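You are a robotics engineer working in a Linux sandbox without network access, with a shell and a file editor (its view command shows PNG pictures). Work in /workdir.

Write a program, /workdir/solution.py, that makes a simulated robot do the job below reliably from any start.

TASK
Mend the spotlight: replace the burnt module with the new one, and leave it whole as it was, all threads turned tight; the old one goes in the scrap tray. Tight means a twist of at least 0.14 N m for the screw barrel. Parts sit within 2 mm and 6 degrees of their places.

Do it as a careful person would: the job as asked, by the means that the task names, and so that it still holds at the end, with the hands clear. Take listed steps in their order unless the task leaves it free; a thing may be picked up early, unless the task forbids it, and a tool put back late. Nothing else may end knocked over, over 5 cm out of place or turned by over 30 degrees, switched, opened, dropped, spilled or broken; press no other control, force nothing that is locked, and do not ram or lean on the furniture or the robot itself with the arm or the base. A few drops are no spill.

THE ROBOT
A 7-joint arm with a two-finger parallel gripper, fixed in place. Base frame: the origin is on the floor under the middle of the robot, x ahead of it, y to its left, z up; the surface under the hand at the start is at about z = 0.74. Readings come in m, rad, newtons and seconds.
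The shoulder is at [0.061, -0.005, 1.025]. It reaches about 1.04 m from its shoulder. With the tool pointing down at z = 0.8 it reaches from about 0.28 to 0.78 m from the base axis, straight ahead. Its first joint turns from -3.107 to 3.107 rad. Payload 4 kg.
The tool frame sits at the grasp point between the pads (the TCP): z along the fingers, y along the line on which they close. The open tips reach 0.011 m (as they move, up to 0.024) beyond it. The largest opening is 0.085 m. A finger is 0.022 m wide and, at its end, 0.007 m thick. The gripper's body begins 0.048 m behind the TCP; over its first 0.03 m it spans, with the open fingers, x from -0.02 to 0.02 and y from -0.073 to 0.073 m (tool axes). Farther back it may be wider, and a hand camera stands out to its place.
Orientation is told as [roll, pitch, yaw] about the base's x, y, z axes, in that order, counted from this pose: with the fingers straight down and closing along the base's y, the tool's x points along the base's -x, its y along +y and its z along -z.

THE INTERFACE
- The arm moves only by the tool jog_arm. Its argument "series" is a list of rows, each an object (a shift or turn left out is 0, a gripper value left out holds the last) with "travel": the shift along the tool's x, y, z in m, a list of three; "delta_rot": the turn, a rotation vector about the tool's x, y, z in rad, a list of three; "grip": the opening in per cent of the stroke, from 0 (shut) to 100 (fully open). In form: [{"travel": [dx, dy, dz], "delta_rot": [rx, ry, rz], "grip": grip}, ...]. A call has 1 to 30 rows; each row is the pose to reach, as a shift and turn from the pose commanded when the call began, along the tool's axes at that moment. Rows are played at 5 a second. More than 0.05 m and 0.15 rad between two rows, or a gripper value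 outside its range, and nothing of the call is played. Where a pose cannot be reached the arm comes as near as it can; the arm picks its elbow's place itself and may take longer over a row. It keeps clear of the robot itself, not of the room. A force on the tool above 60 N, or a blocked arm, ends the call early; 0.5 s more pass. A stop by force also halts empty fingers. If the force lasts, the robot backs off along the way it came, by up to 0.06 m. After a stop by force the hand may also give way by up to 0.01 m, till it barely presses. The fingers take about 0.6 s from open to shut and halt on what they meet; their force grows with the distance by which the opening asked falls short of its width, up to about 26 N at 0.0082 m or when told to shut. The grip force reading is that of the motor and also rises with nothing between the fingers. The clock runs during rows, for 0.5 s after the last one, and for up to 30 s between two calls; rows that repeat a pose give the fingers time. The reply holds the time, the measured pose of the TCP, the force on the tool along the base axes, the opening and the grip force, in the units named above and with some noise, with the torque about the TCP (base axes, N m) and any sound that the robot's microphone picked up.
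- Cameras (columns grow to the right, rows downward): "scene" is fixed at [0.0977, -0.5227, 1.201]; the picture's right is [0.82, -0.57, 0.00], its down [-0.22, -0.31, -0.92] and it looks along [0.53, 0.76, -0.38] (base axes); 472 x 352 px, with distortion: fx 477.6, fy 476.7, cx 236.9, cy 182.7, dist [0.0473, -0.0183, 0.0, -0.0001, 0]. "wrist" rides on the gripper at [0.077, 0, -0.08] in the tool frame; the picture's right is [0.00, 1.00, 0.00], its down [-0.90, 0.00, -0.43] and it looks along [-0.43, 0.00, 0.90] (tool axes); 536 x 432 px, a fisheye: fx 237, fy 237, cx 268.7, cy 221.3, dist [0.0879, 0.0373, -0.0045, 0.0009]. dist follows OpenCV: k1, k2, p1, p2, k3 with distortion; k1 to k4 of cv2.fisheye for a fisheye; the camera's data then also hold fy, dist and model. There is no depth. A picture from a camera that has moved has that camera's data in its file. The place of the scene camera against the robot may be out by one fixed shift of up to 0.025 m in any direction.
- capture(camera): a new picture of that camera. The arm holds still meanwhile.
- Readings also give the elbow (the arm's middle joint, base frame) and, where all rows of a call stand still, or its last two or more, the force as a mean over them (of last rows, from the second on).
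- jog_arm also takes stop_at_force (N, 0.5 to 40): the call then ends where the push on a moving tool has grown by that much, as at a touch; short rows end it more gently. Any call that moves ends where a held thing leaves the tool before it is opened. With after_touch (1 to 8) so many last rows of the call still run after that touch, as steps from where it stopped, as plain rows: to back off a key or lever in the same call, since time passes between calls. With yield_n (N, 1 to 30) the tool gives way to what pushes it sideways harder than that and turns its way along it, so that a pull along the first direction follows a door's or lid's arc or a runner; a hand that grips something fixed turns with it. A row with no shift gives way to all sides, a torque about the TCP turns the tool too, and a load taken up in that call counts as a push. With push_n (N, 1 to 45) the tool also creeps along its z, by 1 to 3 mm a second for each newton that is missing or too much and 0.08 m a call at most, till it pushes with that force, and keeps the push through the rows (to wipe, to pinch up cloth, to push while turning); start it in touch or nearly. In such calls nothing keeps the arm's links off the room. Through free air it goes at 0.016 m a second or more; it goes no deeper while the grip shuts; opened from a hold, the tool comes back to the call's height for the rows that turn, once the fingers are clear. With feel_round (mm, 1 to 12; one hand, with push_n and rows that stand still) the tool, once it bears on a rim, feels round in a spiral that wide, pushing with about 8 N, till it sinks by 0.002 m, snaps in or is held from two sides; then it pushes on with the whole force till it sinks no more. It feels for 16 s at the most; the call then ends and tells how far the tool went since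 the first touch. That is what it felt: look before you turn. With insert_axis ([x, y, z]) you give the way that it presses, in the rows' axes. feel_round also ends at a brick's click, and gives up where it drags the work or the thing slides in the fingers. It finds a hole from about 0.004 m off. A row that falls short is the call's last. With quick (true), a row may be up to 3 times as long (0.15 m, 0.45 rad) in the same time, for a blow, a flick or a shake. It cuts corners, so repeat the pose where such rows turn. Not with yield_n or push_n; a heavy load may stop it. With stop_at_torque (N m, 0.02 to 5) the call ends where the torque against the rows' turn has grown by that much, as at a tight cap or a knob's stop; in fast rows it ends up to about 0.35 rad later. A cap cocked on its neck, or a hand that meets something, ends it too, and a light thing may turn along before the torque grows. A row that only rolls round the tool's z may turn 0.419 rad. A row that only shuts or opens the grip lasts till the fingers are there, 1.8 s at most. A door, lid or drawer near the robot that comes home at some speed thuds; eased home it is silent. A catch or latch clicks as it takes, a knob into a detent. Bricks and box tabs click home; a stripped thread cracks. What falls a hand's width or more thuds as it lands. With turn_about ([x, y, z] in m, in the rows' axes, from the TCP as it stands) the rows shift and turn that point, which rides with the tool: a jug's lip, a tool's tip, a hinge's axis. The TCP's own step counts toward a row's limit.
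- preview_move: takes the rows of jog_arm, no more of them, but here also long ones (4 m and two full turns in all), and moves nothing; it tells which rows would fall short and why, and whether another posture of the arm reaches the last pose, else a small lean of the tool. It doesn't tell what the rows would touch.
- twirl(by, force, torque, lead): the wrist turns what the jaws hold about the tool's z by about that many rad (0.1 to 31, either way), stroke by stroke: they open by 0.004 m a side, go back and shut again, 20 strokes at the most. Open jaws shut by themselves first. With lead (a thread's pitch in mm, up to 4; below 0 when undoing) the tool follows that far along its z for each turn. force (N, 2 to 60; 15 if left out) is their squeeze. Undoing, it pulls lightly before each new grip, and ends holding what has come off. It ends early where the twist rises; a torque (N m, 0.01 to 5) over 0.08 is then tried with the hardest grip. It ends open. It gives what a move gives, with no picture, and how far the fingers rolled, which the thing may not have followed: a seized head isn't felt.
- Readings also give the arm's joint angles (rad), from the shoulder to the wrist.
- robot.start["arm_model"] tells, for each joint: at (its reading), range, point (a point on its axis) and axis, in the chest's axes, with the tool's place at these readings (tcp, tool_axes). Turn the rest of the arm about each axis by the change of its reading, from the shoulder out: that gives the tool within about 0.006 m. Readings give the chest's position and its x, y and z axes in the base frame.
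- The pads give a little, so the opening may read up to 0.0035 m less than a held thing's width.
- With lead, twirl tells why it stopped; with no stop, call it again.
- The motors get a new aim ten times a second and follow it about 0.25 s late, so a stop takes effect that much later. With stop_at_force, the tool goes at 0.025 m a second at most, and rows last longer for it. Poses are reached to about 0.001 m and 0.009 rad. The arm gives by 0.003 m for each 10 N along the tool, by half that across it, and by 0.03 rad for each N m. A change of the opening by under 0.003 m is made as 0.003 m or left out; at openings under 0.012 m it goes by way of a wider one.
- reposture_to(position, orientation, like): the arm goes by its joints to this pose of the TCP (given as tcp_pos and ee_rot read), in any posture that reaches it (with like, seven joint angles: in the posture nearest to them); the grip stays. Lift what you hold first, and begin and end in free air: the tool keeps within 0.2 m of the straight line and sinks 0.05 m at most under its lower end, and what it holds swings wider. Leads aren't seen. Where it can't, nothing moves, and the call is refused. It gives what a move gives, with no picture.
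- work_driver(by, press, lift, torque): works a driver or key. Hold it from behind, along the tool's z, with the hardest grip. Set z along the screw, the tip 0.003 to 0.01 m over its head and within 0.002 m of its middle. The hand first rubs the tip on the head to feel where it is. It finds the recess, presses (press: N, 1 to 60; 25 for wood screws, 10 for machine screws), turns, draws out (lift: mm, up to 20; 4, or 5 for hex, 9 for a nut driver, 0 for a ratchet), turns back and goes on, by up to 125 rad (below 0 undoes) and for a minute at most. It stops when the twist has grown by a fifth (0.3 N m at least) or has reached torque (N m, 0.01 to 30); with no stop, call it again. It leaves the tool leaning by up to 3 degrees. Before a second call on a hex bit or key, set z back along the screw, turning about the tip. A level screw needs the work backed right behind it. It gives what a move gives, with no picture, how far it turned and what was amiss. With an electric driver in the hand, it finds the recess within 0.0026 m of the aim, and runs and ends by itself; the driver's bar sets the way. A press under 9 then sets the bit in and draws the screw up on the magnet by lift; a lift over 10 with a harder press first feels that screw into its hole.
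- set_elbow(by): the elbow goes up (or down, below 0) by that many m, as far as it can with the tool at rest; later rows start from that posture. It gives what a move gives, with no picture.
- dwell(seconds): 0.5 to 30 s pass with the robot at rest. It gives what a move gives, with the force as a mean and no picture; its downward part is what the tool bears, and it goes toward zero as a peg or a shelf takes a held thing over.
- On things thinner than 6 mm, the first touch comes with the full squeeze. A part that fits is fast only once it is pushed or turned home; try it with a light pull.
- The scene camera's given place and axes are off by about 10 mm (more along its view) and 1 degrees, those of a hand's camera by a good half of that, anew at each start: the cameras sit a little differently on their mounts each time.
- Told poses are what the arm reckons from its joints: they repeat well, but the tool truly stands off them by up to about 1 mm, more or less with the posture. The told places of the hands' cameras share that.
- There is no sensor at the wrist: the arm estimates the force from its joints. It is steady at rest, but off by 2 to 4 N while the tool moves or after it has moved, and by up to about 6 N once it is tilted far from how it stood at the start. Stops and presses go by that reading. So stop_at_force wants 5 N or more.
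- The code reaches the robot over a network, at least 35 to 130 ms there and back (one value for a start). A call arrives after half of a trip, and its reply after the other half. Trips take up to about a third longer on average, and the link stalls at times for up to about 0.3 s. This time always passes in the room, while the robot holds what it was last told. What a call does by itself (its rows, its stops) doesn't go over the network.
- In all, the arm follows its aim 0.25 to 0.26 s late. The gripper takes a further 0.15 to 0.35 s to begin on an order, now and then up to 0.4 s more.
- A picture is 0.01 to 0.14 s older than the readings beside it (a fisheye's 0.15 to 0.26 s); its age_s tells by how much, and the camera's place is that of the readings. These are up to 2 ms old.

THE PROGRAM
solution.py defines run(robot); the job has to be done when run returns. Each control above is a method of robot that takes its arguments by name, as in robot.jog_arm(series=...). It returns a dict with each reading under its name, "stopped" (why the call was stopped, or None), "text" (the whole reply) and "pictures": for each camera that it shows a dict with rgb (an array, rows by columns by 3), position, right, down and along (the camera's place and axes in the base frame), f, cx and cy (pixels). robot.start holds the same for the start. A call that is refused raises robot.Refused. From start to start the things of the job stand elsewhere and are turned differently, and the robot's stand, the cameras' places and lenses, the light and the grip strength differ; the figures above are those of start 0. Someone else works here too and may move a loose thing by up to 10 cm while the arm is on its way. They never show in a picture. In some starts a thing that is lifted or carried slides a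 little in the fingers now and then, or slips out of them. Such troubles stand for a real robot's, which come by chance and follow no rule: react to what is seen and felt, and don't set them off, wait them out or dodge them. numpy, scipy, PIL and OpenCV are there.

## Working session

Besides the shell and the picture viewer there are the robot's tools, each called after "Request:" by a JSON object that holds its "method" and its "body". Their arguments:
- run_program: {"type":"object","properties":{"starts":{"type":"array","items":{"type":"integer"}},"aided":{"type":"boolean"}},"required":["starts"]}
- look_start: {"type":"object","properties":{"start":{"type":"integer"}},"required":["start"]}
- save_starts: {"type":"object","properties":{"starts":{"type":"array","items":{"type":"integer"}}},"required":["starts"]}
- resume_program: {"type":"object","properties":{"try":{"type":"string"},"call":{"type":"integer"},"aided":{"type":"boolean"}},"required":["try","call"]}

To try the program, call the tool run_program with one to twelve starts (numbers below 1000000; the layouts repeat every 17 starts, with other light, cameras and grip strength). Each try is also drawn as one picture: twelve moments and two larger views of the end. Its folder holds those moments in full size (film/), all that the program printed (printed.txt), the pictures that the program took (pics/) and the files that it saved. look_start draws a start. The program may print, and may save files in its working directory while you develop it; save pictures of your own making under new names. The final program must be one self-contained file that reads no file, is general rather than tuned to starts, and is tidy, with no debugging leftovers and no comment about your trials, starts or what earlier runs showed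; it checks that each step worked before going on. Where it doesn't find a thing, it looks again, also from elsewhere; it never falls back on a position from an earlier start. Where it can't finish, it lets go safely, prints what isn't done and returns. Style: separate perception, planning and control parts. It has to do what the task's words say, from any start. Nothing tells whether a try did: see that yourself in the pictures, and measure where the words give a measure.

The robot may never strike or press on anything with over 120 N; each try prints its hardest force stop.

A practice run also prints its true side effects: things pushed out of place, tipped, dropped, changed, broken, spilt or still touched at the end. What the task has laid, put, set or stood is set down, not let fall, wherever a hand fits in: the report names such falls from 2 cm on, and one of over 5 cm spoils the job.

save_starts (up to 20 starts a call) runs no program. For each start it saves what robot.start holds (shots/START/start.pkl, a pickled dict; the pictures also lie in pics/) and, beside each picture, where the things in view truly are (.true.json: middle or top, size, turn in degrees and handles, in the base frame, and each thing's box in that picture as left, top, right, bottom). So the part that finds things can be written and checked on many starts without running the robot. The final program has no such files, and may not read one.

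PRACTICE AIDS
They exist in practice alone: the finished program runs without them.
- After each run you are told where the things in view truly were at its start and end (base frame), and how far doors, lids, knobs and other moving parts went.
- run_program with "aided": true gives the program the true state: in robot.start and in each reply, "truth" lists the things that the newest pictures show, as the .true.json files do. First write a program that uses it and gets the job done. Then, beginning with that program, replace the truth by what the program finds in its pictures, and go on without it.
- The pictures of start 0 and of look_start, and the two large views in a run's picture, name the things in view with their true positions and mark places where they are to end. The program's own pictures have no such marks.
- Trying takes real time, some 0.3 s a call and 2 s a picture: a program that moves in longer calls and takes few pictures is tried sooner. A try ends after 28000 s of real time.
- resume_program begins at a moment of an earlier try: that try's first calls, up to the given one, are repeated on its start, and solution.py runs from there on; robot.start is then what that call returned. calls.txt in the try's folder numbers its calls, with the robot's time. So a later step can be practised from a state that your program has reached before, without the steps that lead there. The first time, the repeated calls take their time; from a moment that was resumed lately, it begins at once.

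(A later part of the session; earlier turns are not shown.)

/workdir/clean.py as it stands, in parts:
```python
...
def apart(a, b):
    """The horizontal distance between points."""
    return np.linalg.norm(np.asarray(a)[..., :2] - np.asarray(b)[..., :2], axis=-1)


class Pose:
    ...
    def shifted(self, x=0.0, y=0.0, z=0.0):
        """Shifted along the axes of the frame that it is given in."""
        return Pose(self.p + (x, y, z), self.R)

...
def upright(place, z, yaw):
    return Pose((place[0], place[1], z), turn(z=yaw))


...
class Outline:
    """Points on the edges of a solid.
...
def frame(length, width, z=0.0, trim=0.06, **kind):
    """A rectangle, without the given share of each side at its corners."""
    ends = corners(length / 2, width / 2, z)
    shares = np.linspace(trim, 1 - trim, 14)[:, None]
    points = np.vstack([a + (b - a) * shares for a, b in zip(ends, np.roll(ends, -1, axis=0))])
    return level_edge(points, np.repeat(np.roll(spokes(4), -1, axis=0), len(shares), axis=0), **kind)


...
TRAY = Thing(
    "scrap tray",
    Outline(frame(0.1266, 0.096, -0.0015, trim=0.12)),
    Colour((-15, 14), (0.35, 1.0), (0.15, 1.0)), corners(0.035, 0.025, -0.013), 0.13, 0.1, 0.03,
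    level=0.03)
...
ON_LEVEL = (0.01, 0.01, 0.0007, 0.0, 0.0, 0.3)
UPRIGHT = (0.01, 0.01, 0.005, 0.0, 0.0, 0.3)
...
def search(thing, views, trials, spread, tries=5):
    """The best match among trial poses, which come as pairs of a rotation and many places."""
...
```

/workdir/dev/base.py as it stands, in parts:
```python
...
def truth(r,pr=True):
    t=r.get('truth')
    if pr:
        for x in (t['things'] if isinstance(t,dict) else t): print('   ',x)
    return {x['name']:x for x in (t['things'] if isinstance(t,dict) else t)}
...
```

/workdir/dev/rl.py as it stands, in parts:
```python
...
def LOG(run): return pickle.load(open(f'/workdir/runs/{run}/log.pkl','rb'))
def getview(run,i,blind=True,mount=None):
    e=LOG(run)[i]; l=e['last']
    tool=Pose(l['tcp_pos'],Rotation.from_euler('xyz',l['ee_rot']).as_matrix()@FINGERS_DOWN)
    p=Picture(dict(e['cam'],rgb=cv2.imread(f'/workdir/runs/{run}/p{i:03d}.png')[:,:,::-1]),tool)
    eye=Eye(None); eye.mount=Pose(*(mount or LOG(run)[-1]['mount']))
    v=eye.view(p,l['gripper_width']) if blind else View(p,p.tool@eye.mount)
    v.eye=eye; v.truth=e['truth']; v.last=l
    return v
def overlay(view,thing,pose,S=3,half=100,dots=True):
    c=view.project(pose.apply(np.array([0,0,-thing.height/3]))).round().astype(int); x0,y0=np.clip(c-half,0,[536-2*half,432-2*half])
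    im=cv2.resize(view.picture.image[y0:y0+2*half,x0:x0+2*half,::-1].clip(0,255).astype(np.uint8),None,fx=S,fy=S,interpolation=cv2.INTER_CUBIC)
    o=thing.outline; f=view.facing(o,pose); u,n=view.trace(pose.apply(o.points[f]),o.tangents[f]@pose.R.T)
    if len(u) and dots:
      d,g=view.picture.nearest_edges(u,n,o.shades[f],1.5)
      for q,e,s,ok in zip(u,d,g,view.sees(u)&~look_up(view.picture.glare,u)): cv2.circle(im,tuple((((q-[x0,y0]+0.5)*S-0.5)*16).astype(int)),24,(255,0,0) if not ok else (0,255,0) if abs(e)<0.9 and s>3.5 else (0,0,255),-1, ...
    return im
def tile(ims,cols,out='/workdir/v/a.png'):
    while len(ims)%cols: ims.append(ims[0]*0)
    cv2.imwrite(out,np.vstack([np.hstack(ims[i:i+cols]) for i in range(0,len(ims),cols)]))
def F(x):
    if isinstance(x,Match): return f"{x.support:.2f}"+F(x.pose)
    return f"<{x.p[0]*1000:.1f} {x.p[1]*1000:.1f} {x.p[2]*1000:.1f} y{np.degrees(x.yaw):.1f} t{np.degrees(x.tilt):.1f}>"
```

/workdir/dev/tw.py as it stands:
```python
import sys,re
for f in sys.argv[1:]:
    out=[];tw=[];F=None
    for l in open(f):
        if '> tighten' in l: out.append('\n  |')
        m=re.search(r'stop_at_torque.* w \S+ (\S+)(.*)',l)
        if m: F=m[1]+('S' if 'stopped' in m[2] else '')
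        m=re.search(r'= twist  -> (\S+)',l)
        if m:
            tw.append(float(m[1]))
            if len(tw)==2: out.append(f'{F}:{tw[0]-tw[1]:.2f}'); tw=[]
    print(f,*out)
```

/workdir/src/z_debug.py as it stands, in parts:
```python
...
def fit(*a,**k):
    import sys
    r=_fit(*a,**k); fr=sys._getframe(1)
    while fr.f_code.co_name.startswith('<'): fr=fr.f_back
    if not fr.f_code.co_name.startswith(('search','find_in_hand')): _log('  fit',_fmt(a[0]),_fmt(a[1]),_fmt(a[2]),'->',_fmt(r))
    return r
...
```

```bash
cd /workdir && python3 dev/ev.py runs/022*/log.txt; python3 dev/tw.py runs/022*/log.txt | grep '|'; sed -n '/move  module clamp install/,$p' runs/022_start119/log.txt | head -34 | cut -c1-250; grep "search_level.*0.0080" runs/022_start119/log.txt | cut -c1-150
```

```text
022_start112 p8 barrel@shut_on dx0.0 dz1.4 dt0.0;
022_start113 high 3.9@c161; high 2.1@c208;
022_start114 p37 clamp@line_up dx0.0 dz3.3 dt0.1;
022_start115 p10 barrel@shut_on dx0.0 dz1.1 dt-0.1; p40 clamp@lower dx-0.1 dz3.2 dt-0.1;
022_start116 p8 barrel@shut_on dx0.0 dz1.4 dt-0.2;
022_start117 p12 barrel@shut_on dx0.0 dz1.2 dt-0.6; p55 module@shut_on dx-0.4 dz-1.8 dt-0.1; high 5.4@c243;
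022_start118
022_start119 p8 barrel@shut_on dx0.2 dz0.8 dt-0.4; high 3.0@c168; 
   308.4 c210      !! RAISE locate the hand met something on its way down 
   327.3 c224      !! RAISE locate the hand met something on its way down 
   346.5 c238      !! RAISE locate the hand met something on its way down 
   365.7 c252      !! RAISE locate the hand met something on its way down 
   386.2 c266      !! RAISE locate the hand met something on its way down 
   386.2 c266   !! RAISE move the module clamp couldn't be moved in 5 attempts
022_start120 p10 barrel@shut_on dx0.1 dz1.6 dt0.0; p12 barrel@body_rise dx-0.1 dz5.9 dt0.0; p30 cup@park dx0.1 dz-1.6 dt0.0; p64 clamp@sight dx0.0 dz3.9 dt-0.1; high 7.2@c241; high 8.2@c248; high 7.9@c255; high 7.7@c262; high 8.1@c269;
022_start121 p8 barrel@shut_on dx0.0 dz1.3 dt-0.1;
022_start122 p15 barrel@lower dx-0.1 dz-1.5 dt0.0; p29 cup@park dx0.0 dz-6.5 dt0.0; p64 clamp@sight dx-0.1 dz3.8 dt-0.2;
022_start123
('fit', 'burnt module') 12 0.69:117/v44 v45 0.73:113/v40 v41 0.77:122/v43 v44 0.79:114/v41 v42 0.79:115/v42 v43
('fit', 'module clamp') 25 0.0:119/v60 v61 0.02:118/v57 v58 0.91:117/v35 v36 0.91:118/v31 v32 0.92:115/v33 v34
('fit', 'scrap tray') 13 0.45:116/v45 0.67:116/v49 0.8:114/v46 0.81:123/v45 0.93:115/v47
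('hand', 'burnt module') 67 0.59:119/p42 0.62:123/p42 0.68:119/p43 0.7:113/p42 0.7:121/p42
('hand', 'frosted lens') 115 0.75:117/p21 0.79:113/p17 0.79:113/p80 0.79:117/p86 0.8:112/p80
('hand', 'new module') 60 0.78:116/p59 0.78:123/p55 0.8:119/p58 0.81:113/p55 0.81:114/p56
('hand', 'reflector cup') 127 0.68:114/p25 0.75:114/p26 0.75:114/p27 0.75:114/p28 0.79:114/p29
('hand', 'screw barrel') 116 0.74:117/p12 0.75:117/p14 0.78:117/p94 0.79:118/p8 0.79:119/p8
('sight', 'burnt module') 24 0.74:117/v44 0.79:112/v40 0.8:118/v40 0.8:120/v43 0.81:115/v42
('sight', 'module clamp') 45 0.0:119/v65 0.0:119/v69 0.0:119/v73 0.0:119/v77 0.93:114/v71
('sight', 'scrap tray') 28 0.7:119/v44 0.73:116/v44 0.88:116/v47 0.89:116/v46 0.93:116/v51
('sight', 'screw barrel') 24 0.0:122/v85 0.91:116/v6 0.92:118/v6 0.93:123/v6 0.94:112/v6
  | None:0.04 None:0.03 None:-0.02 None:-0.01 None:0.04 None:0.02 None:0.39 None:0.31
  | None:0.07 None:-0.03 None:-0.11 None:0.09 None:0.01 None:-0.07 None:0.33 None:0.28
  | None:0.03 None:-0.04 None:-0.04 None:-0.02 None:0.00 None:0.01 None:0.38 None:0.29
  | None:0.00 None:-0.02 None:-0.03 None:0.01 None:-0.01 None:-0.02 None:0.49 None:0.17 None:0.39 None:0.44
  | None:0.01 None:-0.12 None:-0.07 None:-0.06 None:0.14 None:0.01 None:0.41 None:0.61
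  | None:0.08 None:0.07 None:-0.02 None:-0.09 None:0.10 None:0.16 None:0.31 None:0.31
  | None:0.12 None:-0.04 None:-0.03 None:-0.00 None:0.19 None:-0.18 None:0.40 None:0.39
  | None:-0.28 None:-0.10 None:0.04 None:0.24 None:0.08 None:0.02 None:0.45 None:0.29
  | None:0.03 None:-0.02 None:0.01 None:-0.02 None:0.04 None:-0.03 None:0.45 None:0.28
  | None:0.08 None:-0.04 None:-0.03 None:-0.03 None:-0.06 None:-0.02 None:0.39 None:0.42
  | None:0.15 None:0.16 None:0.14 None:-0.01 None:0.12 None:0.00 None:0.04 None:0.38 None:0.23
 285.7 c195  > move  module clamp install
 285.7 c195   > pick  module clamp
 285.7 c195    > take_hold  module clamp
 285.7 c195     > locate  module clamp
 285.7 c195      > sight  module clamp <422.6 13.6 748.1 y-89.9 t0.0>
 290.4 c198       = search_level module clamp (v60) 0.7481 [0.4226 0.0136 0.7481] 0.0200 (..) -> 1.00<422.3 13.4 748.0 y-89.6 t0.0>
 290.4 c198      = sight -> (<422.3 13.4 748.0 y-89.6 t0.0> v60)
 290.4 c198      = plan_grip  module clamp <422.3 13.4 748.0 y-89.6 t0.0> -> <422.3 13.4 764.2 y-89.6 t180.0>
 295.9 c200         . jog_arm {'stop_at_force': 10.0} [422.   14.3 783.3] [0.003, 0.005, -1.571] F [-0.5, 1.0, 2.3] T [-0.16, -0.25, -0.13] w 0.0448 0.0   
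 295.9 c201        fit module clamp (v60 v61) <422.3 13.4 748.0 y-89.6 t0.0> -> 0.00<422.3 13.4 746.3 y-89.6 t0.0>
 295.9 c201      > look_twice  [0.4226 0.0136 1.08  ] 0.9388
 301.5 c206      = look_twice -> (v62 v63)
 301.5 c206      = search_level module clamp (v62 v63) 0.7500 [0.4226 0.0136 0.7481] 0.2500 -> 0.97<444.2 105.9 747.4 y-88.6 t0.0>
 301.5 c206      = search_level module clamp (v62 v63) 0.8200 [0.4226 0.0136 0.7481] 0.2500 -> 0.30<570.5 109.4 823.3 y-90.3 t0.0>
 301.5 c206      > sight  module clamp <444.2 105.9 747.4 y-88.6 t0.0>
 304.1 c208       = search_level module clamp (v64) 0.7474 [0.4442 0.1059 0.7474] 0.0200 (..) -> 1.00<444.0 106.4 747.4 y-88.6 t0.0>
 304.1 c208      = sight -> (<444.0 106.4 747.4 y-88.6 t0.0> v64)
 304.1 c208      = plan_grip  module clamp <444.0 106.4 747.4 y-88.6 t0.0> -> <444.0 106.4 764.0 y-88.6 t180.0>
 308.4 c210         . jog_arm {'stop_at_force': 10.0} [444.1 106.7 826.6] [0.01, -0.001, -1.547] F [1.2, 1.9, 2.6] T [-0.17, 0.1, -0.11] w 0.0452 0.0  stopped in row 9: the force on the tool changed by as much as was asked; the commanded pos 
 308.4 c210      !! RAISE locate the hand met something on its way down
 308.4 c210   > recover 
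 310.1 c211       . dwell  [444.4 106.5 827.1] [0.0, 0.001, -1.546] F [0.1, 1.9, 4.5] T [-0.25, -0.07, -0.23] w 0.0448 0.1   
 311.2 c212       . jog_arm {} [444.4 106.4 826.1] [0.002, 0.001, -1.546] F [1.0, 2.0, 1.5] T [-0.29, 0.06, -0.28] w 0.052 0.1   
 312.6 c213   > pick  module clamp
 312.6 c213    > take_hold  module clamp
 312.6 c213     > locate  module clamp
 312.6 c213      > sight  module clamp <422.6 13.6 748.1 y-89.9 t0.0>
 314.9 c215       = search_level module clamp (v65) 0.7481 [0.4226 0.0136 0.7481] 0.0200 (..) -> 0.00<0.0 0.0 0.0 y-0.0 t0.0>
 314.9 c215      = sight -> (None v65)
 314.9 c215      > look_twice  [0.4226 0.0136 1.08  ] 0.9388
 320.4 c220      = look_twice -> (v66 v67)
 320.4 c220      = search_level module clamp (v66 v67) 0.7500 [0.4226 0.0136 0.7481] 0.2500 -> 1.00<444.1 105.8 747.9 y-88.6 t0.0>
 320.4 c220      = search_level module clamp (v66 v67) 0.8200 [0.4226 0.0136 0.7481] 0.2500 -> 0.24<565.3 143.5 825.1 y179.2 t0.0>
 320.4 c220      > sight  module clamp <444.1 105.8 747.9 y-88.6 t0.0>
 119.8 c68      = search_level screw barrel (v14) 0.8053 [0.498  0.1046 0.8053] 0.0080 (..) -> 0.90<497.3 104.4 805.1 y-90.0 t0.0>
 150.0 c91      = search_level frosted lens (v22) 0.7520 [0.5276 0.2245 0.752 ] 0.0080 (..) -> 1.00<527.6 224.8 752.2 y-90.0 t0.0>
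 180.7 c114     = search_level reflector cup (v30) 0.7701 [0.4225 0.1948 0.7701] 0.0080 (..) -> 0.98<422.4 195.0 770.5 y-90.0 t0.0>
 213.7 c140     = search_level module clamp (v39) 0.7481 [0.4224 0.0138 0.7481] 0.0080 (..) -> 1.00<422.6 13.6 748.1 y-89.9 t0.0>
 285.7 c195     = search_level new module (v59) 0.8148 [0.6426 0.1292 0.8148] 0.0080 (..) -> 0.85<642.9 129.2 815.2 y-90.7 t0.0>
```

```bash
cd /workdir && sed -n '/> scrap/,/check_scr/p' runs/022_start116/log.txt | grep -E "tray|lower" | grep -v "> \(sight\|locate\)" | cut -c1-180;  sed -n '/shut_on  burnt/,/check_scr/p' runs/022_start113/log.txt | grep -E "find_in|lower|jog" | cut -c1-180; sed -n '/move  module clamp install/,/move  frosted/p' runs/022_start120/log.txt | grep -E "search_l|find_in_hand.*cup|6.0}|fit " | cut -c1-150
cat > dev/u5.py <<'E'
from rl import *
ims=[]
for run,i in (('022_start116',44),('022_start116',45),('022_start116',49),('022_start119',44),('022_start114',46),('022_start123',45)):
    v=getview(run,i); t=v.truth['scrap tray']; c=t.get('centre') or t['top']
    m=fit(TRAY,[v],upright(c,0.77,np.radians(t['yaw'])),UPRIGHT); print(F(m),c)
    ims.append(overlay(v,TRAY,m.pose,S=2,half=130))
tile(ims,3)
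E
cd dev; python3 u5.py
```

```text
 227.3 c155      = search_level scrap tray (v44) 0.7605 [ 0.7283 -0.1664  0.7605] 0.0200 (..) -> 0.73<727.6 -176.9 760.5 y-82.9 t0.0>
 227.3 c155    = locate_tray -> <727.6 -176.9 760.5 y-82.9 t0.0>
 231.6 c158      fit scrap tray (v45) <727.6 -176.9 760.5 y-82.9 t0.0> -> 0.45<727.5 -176.4 760.0 y-82.7 t0.0>
 234.6 c161      = search_level scrap tray (v46) 0.7605 [ 0.7276 -0.1769  0.7605] 0.0200 (..) -> 0.89<729.5 -194.1 759.9 y-82.3 t0.0>
 235.9 c163      = search_level scrap tray (v47) 0.7599 [ 0.7295 -0.1941  0.7599] 0.0200 (..) -> 0.88<741.6 -193.6 759.4 y-82.3 t0.0>
 237.4 c165      = search_level scrap tray (v48) 0.7594 [ 0.7416 -0.1936  0.7594] 0.0200 (..) -> 0.95<741.1 -191.5 758.5 y-82.2 t0.0>
 237.4 c165    = locate_tray -> <741.1 -191.5 758.5 y-82.2 t0.0>
 241.7 c168      fit scrap tray (v49) <741.1 -191.5 758.5 y-82.2 t0.0> -> 0.67<740.7 -189.7 757.7 y-82.9 t0.0>
 241.7 c168    > lower  <741.1 -191.5 749.2 y-90.0 t0.0>
 246.5 c171    = lower -> 0.0003
 221.5 c149        . jog_arm {} [640.4 179.  831.9] [-0.002, 0.0, -1.576] F [-1.2, -0.2, 0.9] T [-0.02, -0.24, 0.07] w 0.028 45.7   
 221.5 c150     = find_in_hand  p42 burnt module <1.0 0.0 16.5 y-0.0 t180.0> -> (0.70<0.8 -0.2 16.3 y-0.2 t180.0> False)
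 224.6 c153    = find_in_hand  p43 burnt module <0.8 -0.2 16.3 y-0.2 t180.0> -> (0.77<0.6 -0.2 16.4 y-0.1 t180.0> False)
 228.3 c155      = find_in_hand  p44 burnt module <0.8 -0.2 16.3 y-0.2 t180.0> -> (0.71<0.6 -0.2 16.3 y-0.1 t180.0> False)
 233.1 c157        . jog_arm {'stop_at_force': 10.0} [651.4 -79.5 808.1] [-0.002, 0.0, -1.576] F [0.5, 0.7, 1.9] T [-0.17, -0.02, 0.08] w 0.028 44.4   
 233.1 c158     = find_in_hand  p45 burnt module <0.8 -0.2 16.3 y-0.2 t180.0> -> (0.71<0.6 -0.2 16.3 y-0.3 t179.9> False)
 233.1 c158    > lower  <651.5 -78.7 747.2 y-90.0 t0.0>
 235.6 c159        . jog_arm {'stop_at_force': 8.0} [651.  -79.3 770.9] [-0.002, 0.002, -1.576] F [0.6, 2.0, 2.5] T [-0.28, 0.33, 0.11] w 0.028 44.4   
 237.7 c160        . jog_arm {'stop_at_force': 6.0} [652.1 -79.2 767.4] [-0.002, 0.0, -1.576] F [1.4, 1.4, 2.7] T [-0.31, 0.19, 0.0] w 0.028 44.7  stopped in row 7: the force on th
 237.7 c161     = find_in_hand  p46 burnt module <0.8 -0.2 16.3 y-0.2 t180.0> -> (0.86<0.7 -0.2 16.5 y-0.0 t179.9> False)
 237.7 c161    = lower -> 0.0039
 239.1 c162        . jog_arm {} [651.3 -79.9 767.3] [-0.002, 0.002, -1.576] F [2.3, 1.1, 1.5] T [-0.26, 0.34, 0.06] w 0.0423 0.0   
 279.4 c197       = search_level module clamp (v60) 0.7484 [ 0.5222 -0.084   0.7484] 0.0200 (..) -> 1.00<522.2 -84.0 748.3 y-89.9 t0.0>
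 284.9 c200        fit module clamp (v60 v61) <522.2 -84.0 748.3 y-89.9 t0.0> -> 1.00<522.3 -84.0 748.2 y-89.9 t0.0>
 295.5 c209      = search_level spotlight body (v64) 0.8034 [0.742  0.0308 0.8034] 0.0200 (..) -> 0.91<742.9 30.2 803.8 y-90.1 t0.0>
 301.8 c213        . jog_arm {'stop_at_force': 6.0} [742.9  30.9 846.2] [-0.002, -0.005, -1.578] F [-0.7, -1.4, 0.8] T [0.34, -0.17, -0.08] w 0.03 27.
 309.0 c221     = search_level module clamp (v68) 0.8249 [0.7429 0.0302 0.8249] 0.0080 (..) -> 0.87<742.3 30.6 824.8 y-90.3 t0.0>
 311.7 c223       = search_level reflector cup (v69) 0.7710 [0.522  0.0956 0.771 ] 0.0200 (..) -> 1.00<521.8 95.9 770.9 y-90.0 t0.0>
 316.4 c226        fit reflector cup (v69 v70) <521.8 95.9 770.9 y-90.0 t0.0> -> 0.92<521.7 96.0 771.9 y-90.0 t0.0>
 321.0 c230     = find_in_hand  p71 reflector cup <0.6 0.0 9.9 y-0.0 t179.9> -> (0.91<0.4 -0.1 9.9 y-0.0 t179.9> False)
 324.5 c233    = find_in_hand  p72 reflector cup <0.4 -0.1 9.9 y-0.0 t179.9> -> (0.91<0.3 -0.1 10.1 y0.0 t179.9> False)
 327.6 c235      = find_in_hand  p73 reflector cup <0.4 -0.1 9.9 y-0.0 t179.9> -> (0.94<0.2 -0.1 10.1 y-0.0 t179.9> False)
 327.6 c235      = search_level module clamp (v73) 0.8249 [0.7429 0.0302 0.8249] 0.0200 (..) -> 0.95<743.4 30.0 825.5 y-90.0 t0.0>
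 330.4 c238     = find_in_hand  p74 reflector cup <0.4 -0.1 9.9 y-0.0 t179.9> -> (0.91<0.2 -0.1 10.1 y-0.0 t179.9> False)
 333.3 c240        . jog_arm {'stop_at_force': 6.0} [743.3  30.5 866. ] [0.0, 0.002, -1.567] F [0.0, 1.5, 1.9] T [-0.12, -0.08, -0.08] w 0.046 27.7  s
 333.3 c241     = find_in_hand  p75 reflector cup <0.4 -0.1 9.9 y-0.0 t179.9> -> (0.92<0.2 -0.1 10.1 y-0.0 t179.9> False)
 336.8 c245     = find_in_hand  p76 reflector cup <0.4 -0.1 9.9 y-0.0 t179.9> -> (0.92<0.2 -0.1 10.1 y-0.0 t179.9> False)
 339.8 c247        . jog_arm {'stop_at_force': 6.0} [743.7  28.4 867. ] [0.0, 0.0, -1.578] F [0.0, 0.5, 1.6] T [-0.02, 0.06, 0.08] w 0.046 28.1  stopp
 339.8 c248     = find_in_hand  p77 reflector cup <0.4 -0.1 9.9 y-0.0 t179.9> -> (0.94<0.2 -0.1 10.1 y-0.0 t179.9> False)
 343.2 c252     = find_in_hand  p78 reflector cup <0.4 -0.1 9.9 y-0.0 t179.9> -> (0.93<0.2 -0.1 10.1 y-0.0 t179.9> False)
 346.2 c254        . jog_arm {'stop_at_force': 6.0} [742.6  29.3 866.7] [0.0, -0.007, -1.573] F [-0.9, 0.9, 1.1] T [-0.22, -0.24, -0.07] w 0.046 27.9 
 346.2 c255     = find_in_hand  p79 reflector cup <0.4 -0.1 9.9 y-0.0 t179.9> -> (0.91<0.2 -0.1 10.0 y0.0 t179.9> False)
 349.7 c259     = find_in_hand  p80 reflector cup <0.4 -0.1 9.9 y-0.0 t179.9> -> (0.91<0.2 -0.1 10.1 y-0.0 t179.9> False)
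 352.7 c261        . jog_arm {'stop_at_force': 6.0} [743.7  29.7 866.5] [0.003, 0.0, -1.572] F [-0.5, 0.2, 2.0] T [-0.01, -0.24, 0.02] w 0.046 27.2  s
 352.7 c262     = find_in_hand  p81 reflector cup <0.4 -0.1 9.9 y-0.0 t179.9> -> (0.91<0.2 -0.1 10.1 y-0.0 t179.9> False)
 356.1 c266     = find_in_hand  p82 reflector cup <0.4 -0.1 9.9 y-0.0 t179.9> -> (0.92<0.2 -0.1 10.1 y-0.0 t179.9> False)
 359.1 c268        . jog_arm {'stop_at_force': 6.0} [745.3  29.7 866.9] [0.0, -0.002, -1.573] F [-0.1, -0.5, 0.9] T [-0.03, -0.17, -0.06] w 0.046 27.4
 359.1 c269     = find_in_hand  p83 reflector cup <0.4 -0.1 9.9 y-0.0 t179.9> -> (0.92<0.2 -0.1 10.1 y-0.0 t179.9> False)
 362.6 c273     = find_in_hand  p84 reflector cup <0.4 -0.1 9.9 y-0.0 t179.9> -> (0.94<0.2 -0.1 10.1 y-0.0 t179.9> False)
 366.6 c275        . jog_arm {'stop_at_force': 6.0} [742.4  30.7 859.9] [-0.002, 0.0, -1.573] F [-0.2, 1.4, 2.2] T [-0.11, -0.1, -0.11] w 0.046 27.3  
 366.6 c276     = find_in_hand  p85 reflector cup <0.4 -0.1 9.9 y-0.0 t179.9> -> (0.93<0.2 -0.1 10.1 y-0.0 t179.9> False)
 369.1 c279     = search_level reflector cup (v86) 0.8489 [0.7434 0.03   0.8489] 0.0080 (..) -> 0.96<742.1 30.4 848.7 y-90.0 t0.0>
0.98<734.0 -188.0 769.6 y-82.4 t0.0> [0.734, -0.188, 0.755]
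0.90<734.3 -188.1 770.7 y-82.5 t0.0> [0.734, -0.188, 0.755]
0.96<733.9 -188.6 770.8 y-82.4 t0.0> [0.734, -0.188, 0.755]
0.73<549.1 -117.1 770.4 y-113.6 t0.0> [0.549, -0.117, 0.755]
1.00<664.8 -40.9 768.9 y-100.1 t0.0> [0.665, -0.04, 0.755]
0.79<611.2 -50.8 770.2 y-99.6 t0.0> [0.612, -0.052, 0.755]
```

View /workdir/v/a.png

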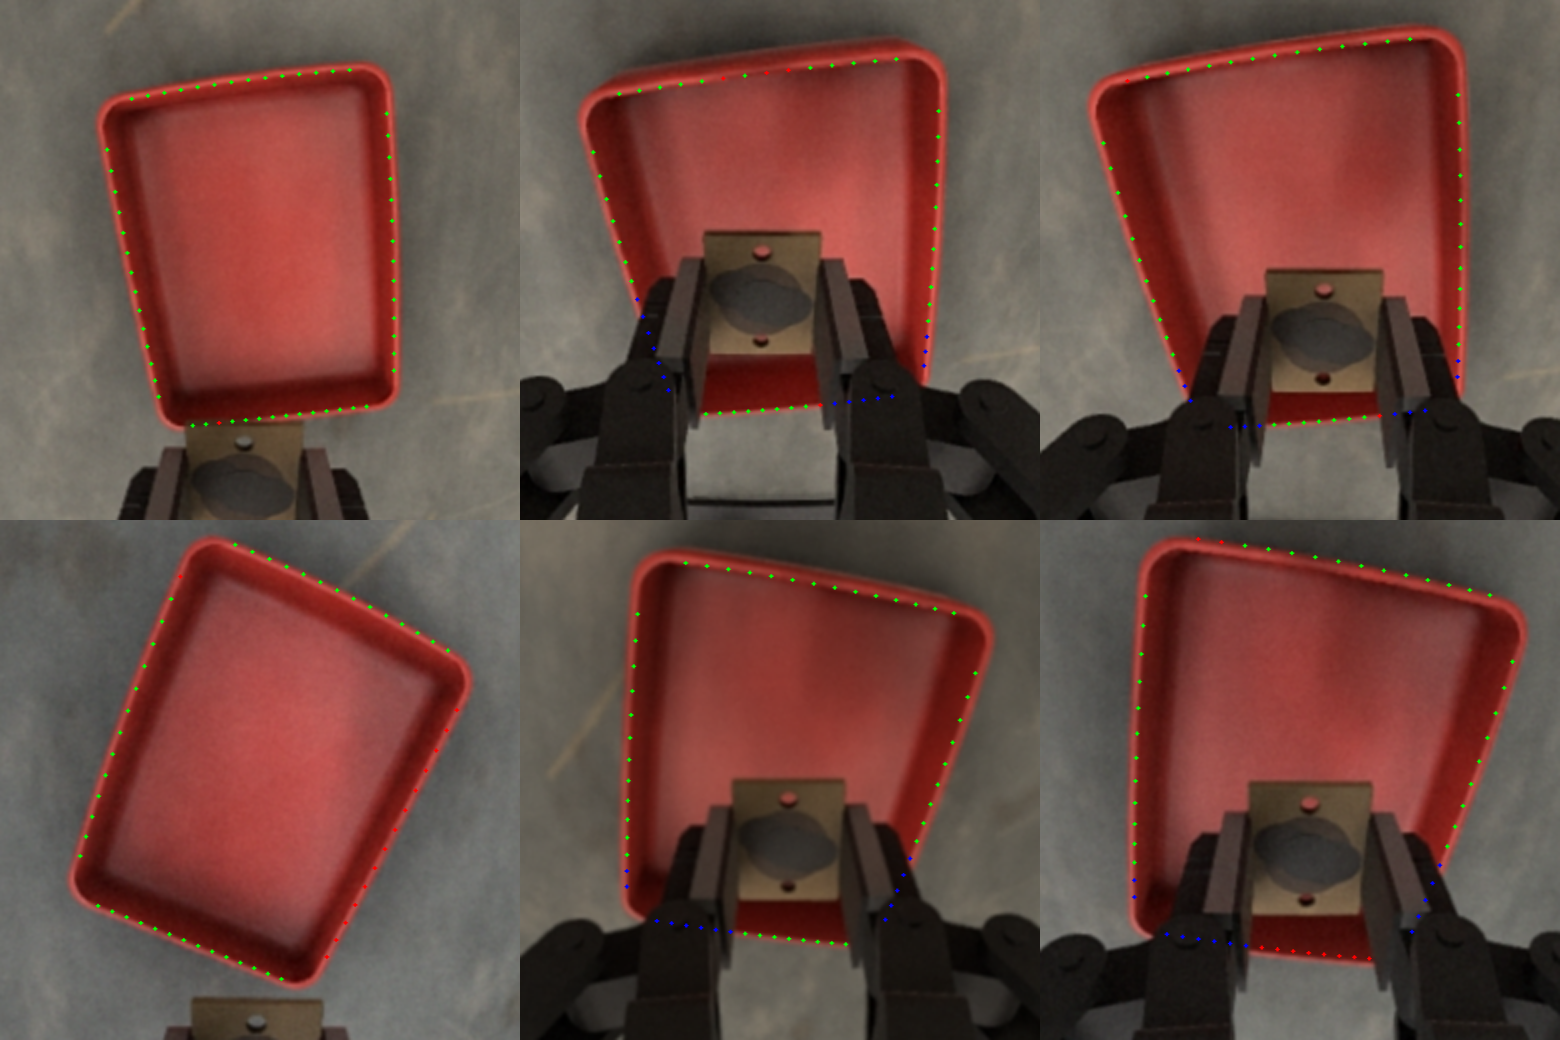

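```bash
cd /workdir && cat > dev/u6.py <<'E'
from rl import *
import re,dataclasses
cases=[]
for d in sorted(glob.glob('/workdir/runs/022*')):
    run=d.split('/')[-1]
    for l in open(d+'/log.txt'):
        m=re.search(r'(fit|search_level) scrap tray \((v[v\d ]+)\)',l)
        if m:
            vs=[getview(run,int(x[1:])) for x in m[2].split()]; t=[e['truth']['scrap tray'] for e in LOG(run) if 'scrap tray' in e['truth']][-1]
            cases.append((vs,upright(t.get('centre') or t['top'],0.77,np.radians(t['yaw']))))
print(len(cases)); rng=np.random.default_rng(0); N=rng.normal(size=(len(cases),2))*0.0007
for inner,outer in [((0.1266,0.096,-0.0015),None)]+[((0.1266,0.096,-0.0015),(0.13+e,0.1+e,z)) for e,z in ((0.002,-0.0015),(0.003,-0.0015),(0.004,-0.0015),(0.003,-0.0025),(0.004,-0.0025),(0.005,-0.0015))]+[((0.126,0.096,-0.0015),(0.1335,0.1035,-0.0015))]:
    T=dataclasses.replace(TRAY,outline=Outline(frame(*inner,trim=0.12,shade=-1),*([frame(*outer,trim=0.12,thin=True)] if outer else [])))
    M=[fit(T,v,p.shifted(*n),ON_LEVEL) for (v,p),n in zip(cases,N)]; S=np.array([m.support for m in M]); two=np.array([len(c[0])==2 for c in cases])
    print(inner,outer,'mean',S.mean().round(3),np.sort(S[two])[:4],np.sort(S[~two])[:6],np.sort([apart(m.pose.p,c[1].p)*1e3 for m,c in zip(M,cases)])[-4:])
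E
cd dev && python3 u6.py; cd ..; python3 - <<'E'
import glob,re,numpy as np
np.set_printoptions(precision=1,suppress=True,linewidth=200)
def last(l): return np.array(re.findall(r'<(\S+) (\S+) (\S+) ',l)[-1],float)
for part,guide in (('reflector cup','module clamp'),('frosted lens','reflector cup'),('screw barrel','frosted lens'),('module clamp','new module')):
  A=[]
  for f in sorted(glob.glob('runs/017*/log.txt')+glob.glob('runs/02[02]*/log.txt')):
    L=open(f).read().split('\n'); i=[k for k,l in enumerate(L) if 'locate_seat  '+part in l]
    if not i: continue
    i=i[0]; conf=last([l for l in L[:i] if 'search_level '+guide in l and '0.0080' in l][-1]); sight=last([l for l in L[i:] if 'search_level' in l][0]); ok=last([l for l in L[i:] if '= let_go' in l][0])
    after=[l for l in L[i:] if 'search_level '+part in l and '0.0080' in l]
    if not after: continue
    after=last(after[0]); A.append(np.r_[(conf-after)[:2],(sight-after)[:2],((sight+conf)/2-after)[:2],(ok-after)[:2]])
  A=np.array(A); print(part,'conf, sight, mean, letgo');  np.set_printoptions(precision=2); print(A.mean(0),A.std(0),abs(A).max(0),sep='\n')
E
```

```text
55
(0.1266, 0.096, -0.0015) None mean 0.866 [0.   0.   0.   0.48] [0.93 0.95 0.96 0.98 1.   1.  ] [ 7.96  8.47 10.06 10.45]
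(0.1266, 0.096, -0.0015) (0.132, 0.10200000000000001, -0.0015) mean 0.834 [0.56 0.56 0.58 0.61] [0.67 0.74 0.75 0.78 0.79 0.8 ] [ 9.19  9.59 10.73 12.45]
(0.1266, 0.096, -0.0015) (0.133, 0.10300000000000001, -0.0015) mean 0.688 [0.48 0.51 0.56 0.58] [0.53 0.55 0.56 0.57 0.59 0.59] [ 9.19  9.68 10.77 12.98]
(0.1266, 0.096, -0.0015) (0.134, 0.10400000000000001, -0.0015) mean 0.546 [0.43 0.45 0.49 0.51] [0.4  0.44 0.45 0.46 0.46 0.46] [ 9.66  9.99 10.6  13.21]
(0.1266, 0.096, -0.0015) (0.133, 0.10300000000000001, -0.0025) mean 0.773 [0.55 0.58 0.59 0.6 ] [0.59 0.62 0.65 0.67 0.68 0.71] [ 9.08  9.22 10.55 12.3 ]
(0.1266, 0.096, -0.0015) (0.134, 0.10400000000000001, -0.0025) mean 0.639 [0.52 0.53 0.55 0.57] [0.4  0.52 0.52 0.54 0.54 0.54] [ 9.13  9.54 10.6  12.8 ]
(0.1266, 0.096, -0.0015) (0.135, 0.10500000000000001, -0.0015) mean 0.511 [0.   0.4  0.42 0.42] [0.39 0.41 0.43 0.46 0.48 0.49] [10.35 10.43 13.29 13.3 ]
(0.126, 0.096, -0.0015) (0.1335, 0.1035, -0.0015) mean 0.569 [0.46 0.47 0.51 0.52] [0.41 0.41 0.41 0.42 0.47 0.48] [ 9.02 10.03 10.53 13.09]
reflector cup conf, sight, mean, letgo
[-0.07  0.03  0.04  0.01 -0.01  0.02  0.09  0.18]
[0.31 0.35 0.45 0.32 0.34 0.31 0.28 0.38]
[0.6  0.8  1.3  0.7  0.75 0.65 0.8  1.  ]
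frosted lens conf, sight, mean, letgo
[-0.13  0.12 -0.12  0.14 -0.12  0.13  0.16  0.28]
[0.36 0.41 0.28 0.33 0.31 0.34 0.26 0.3 ]
[0.8 1.1 0.7 0.7 0.7 0.7 0.8 1. ]
screw barrel conf, sight, mean, letgo
[ 0.48 -0.34  0.5  -0.35  0.49 -0.34  0.28 -0.28]
[0.63 0.76 0.7  0.72 0.65 0.73 0.5  0.47]
[1.3  1.9  1.6  1.5  1.35 1.65 1.   1.3 ]
module clamp conf, sight, mean, letgo
[ 0.19  0.57 -0.06 -0.1   0.07  0.24  0.01 -0.07]
[0.4  0.3  0.22 0.29 0.24 0.14 0.2  0.4 ]
[0.8  1.2  0.6  0.6  0.55 0.5  0.5  1.  ]
```

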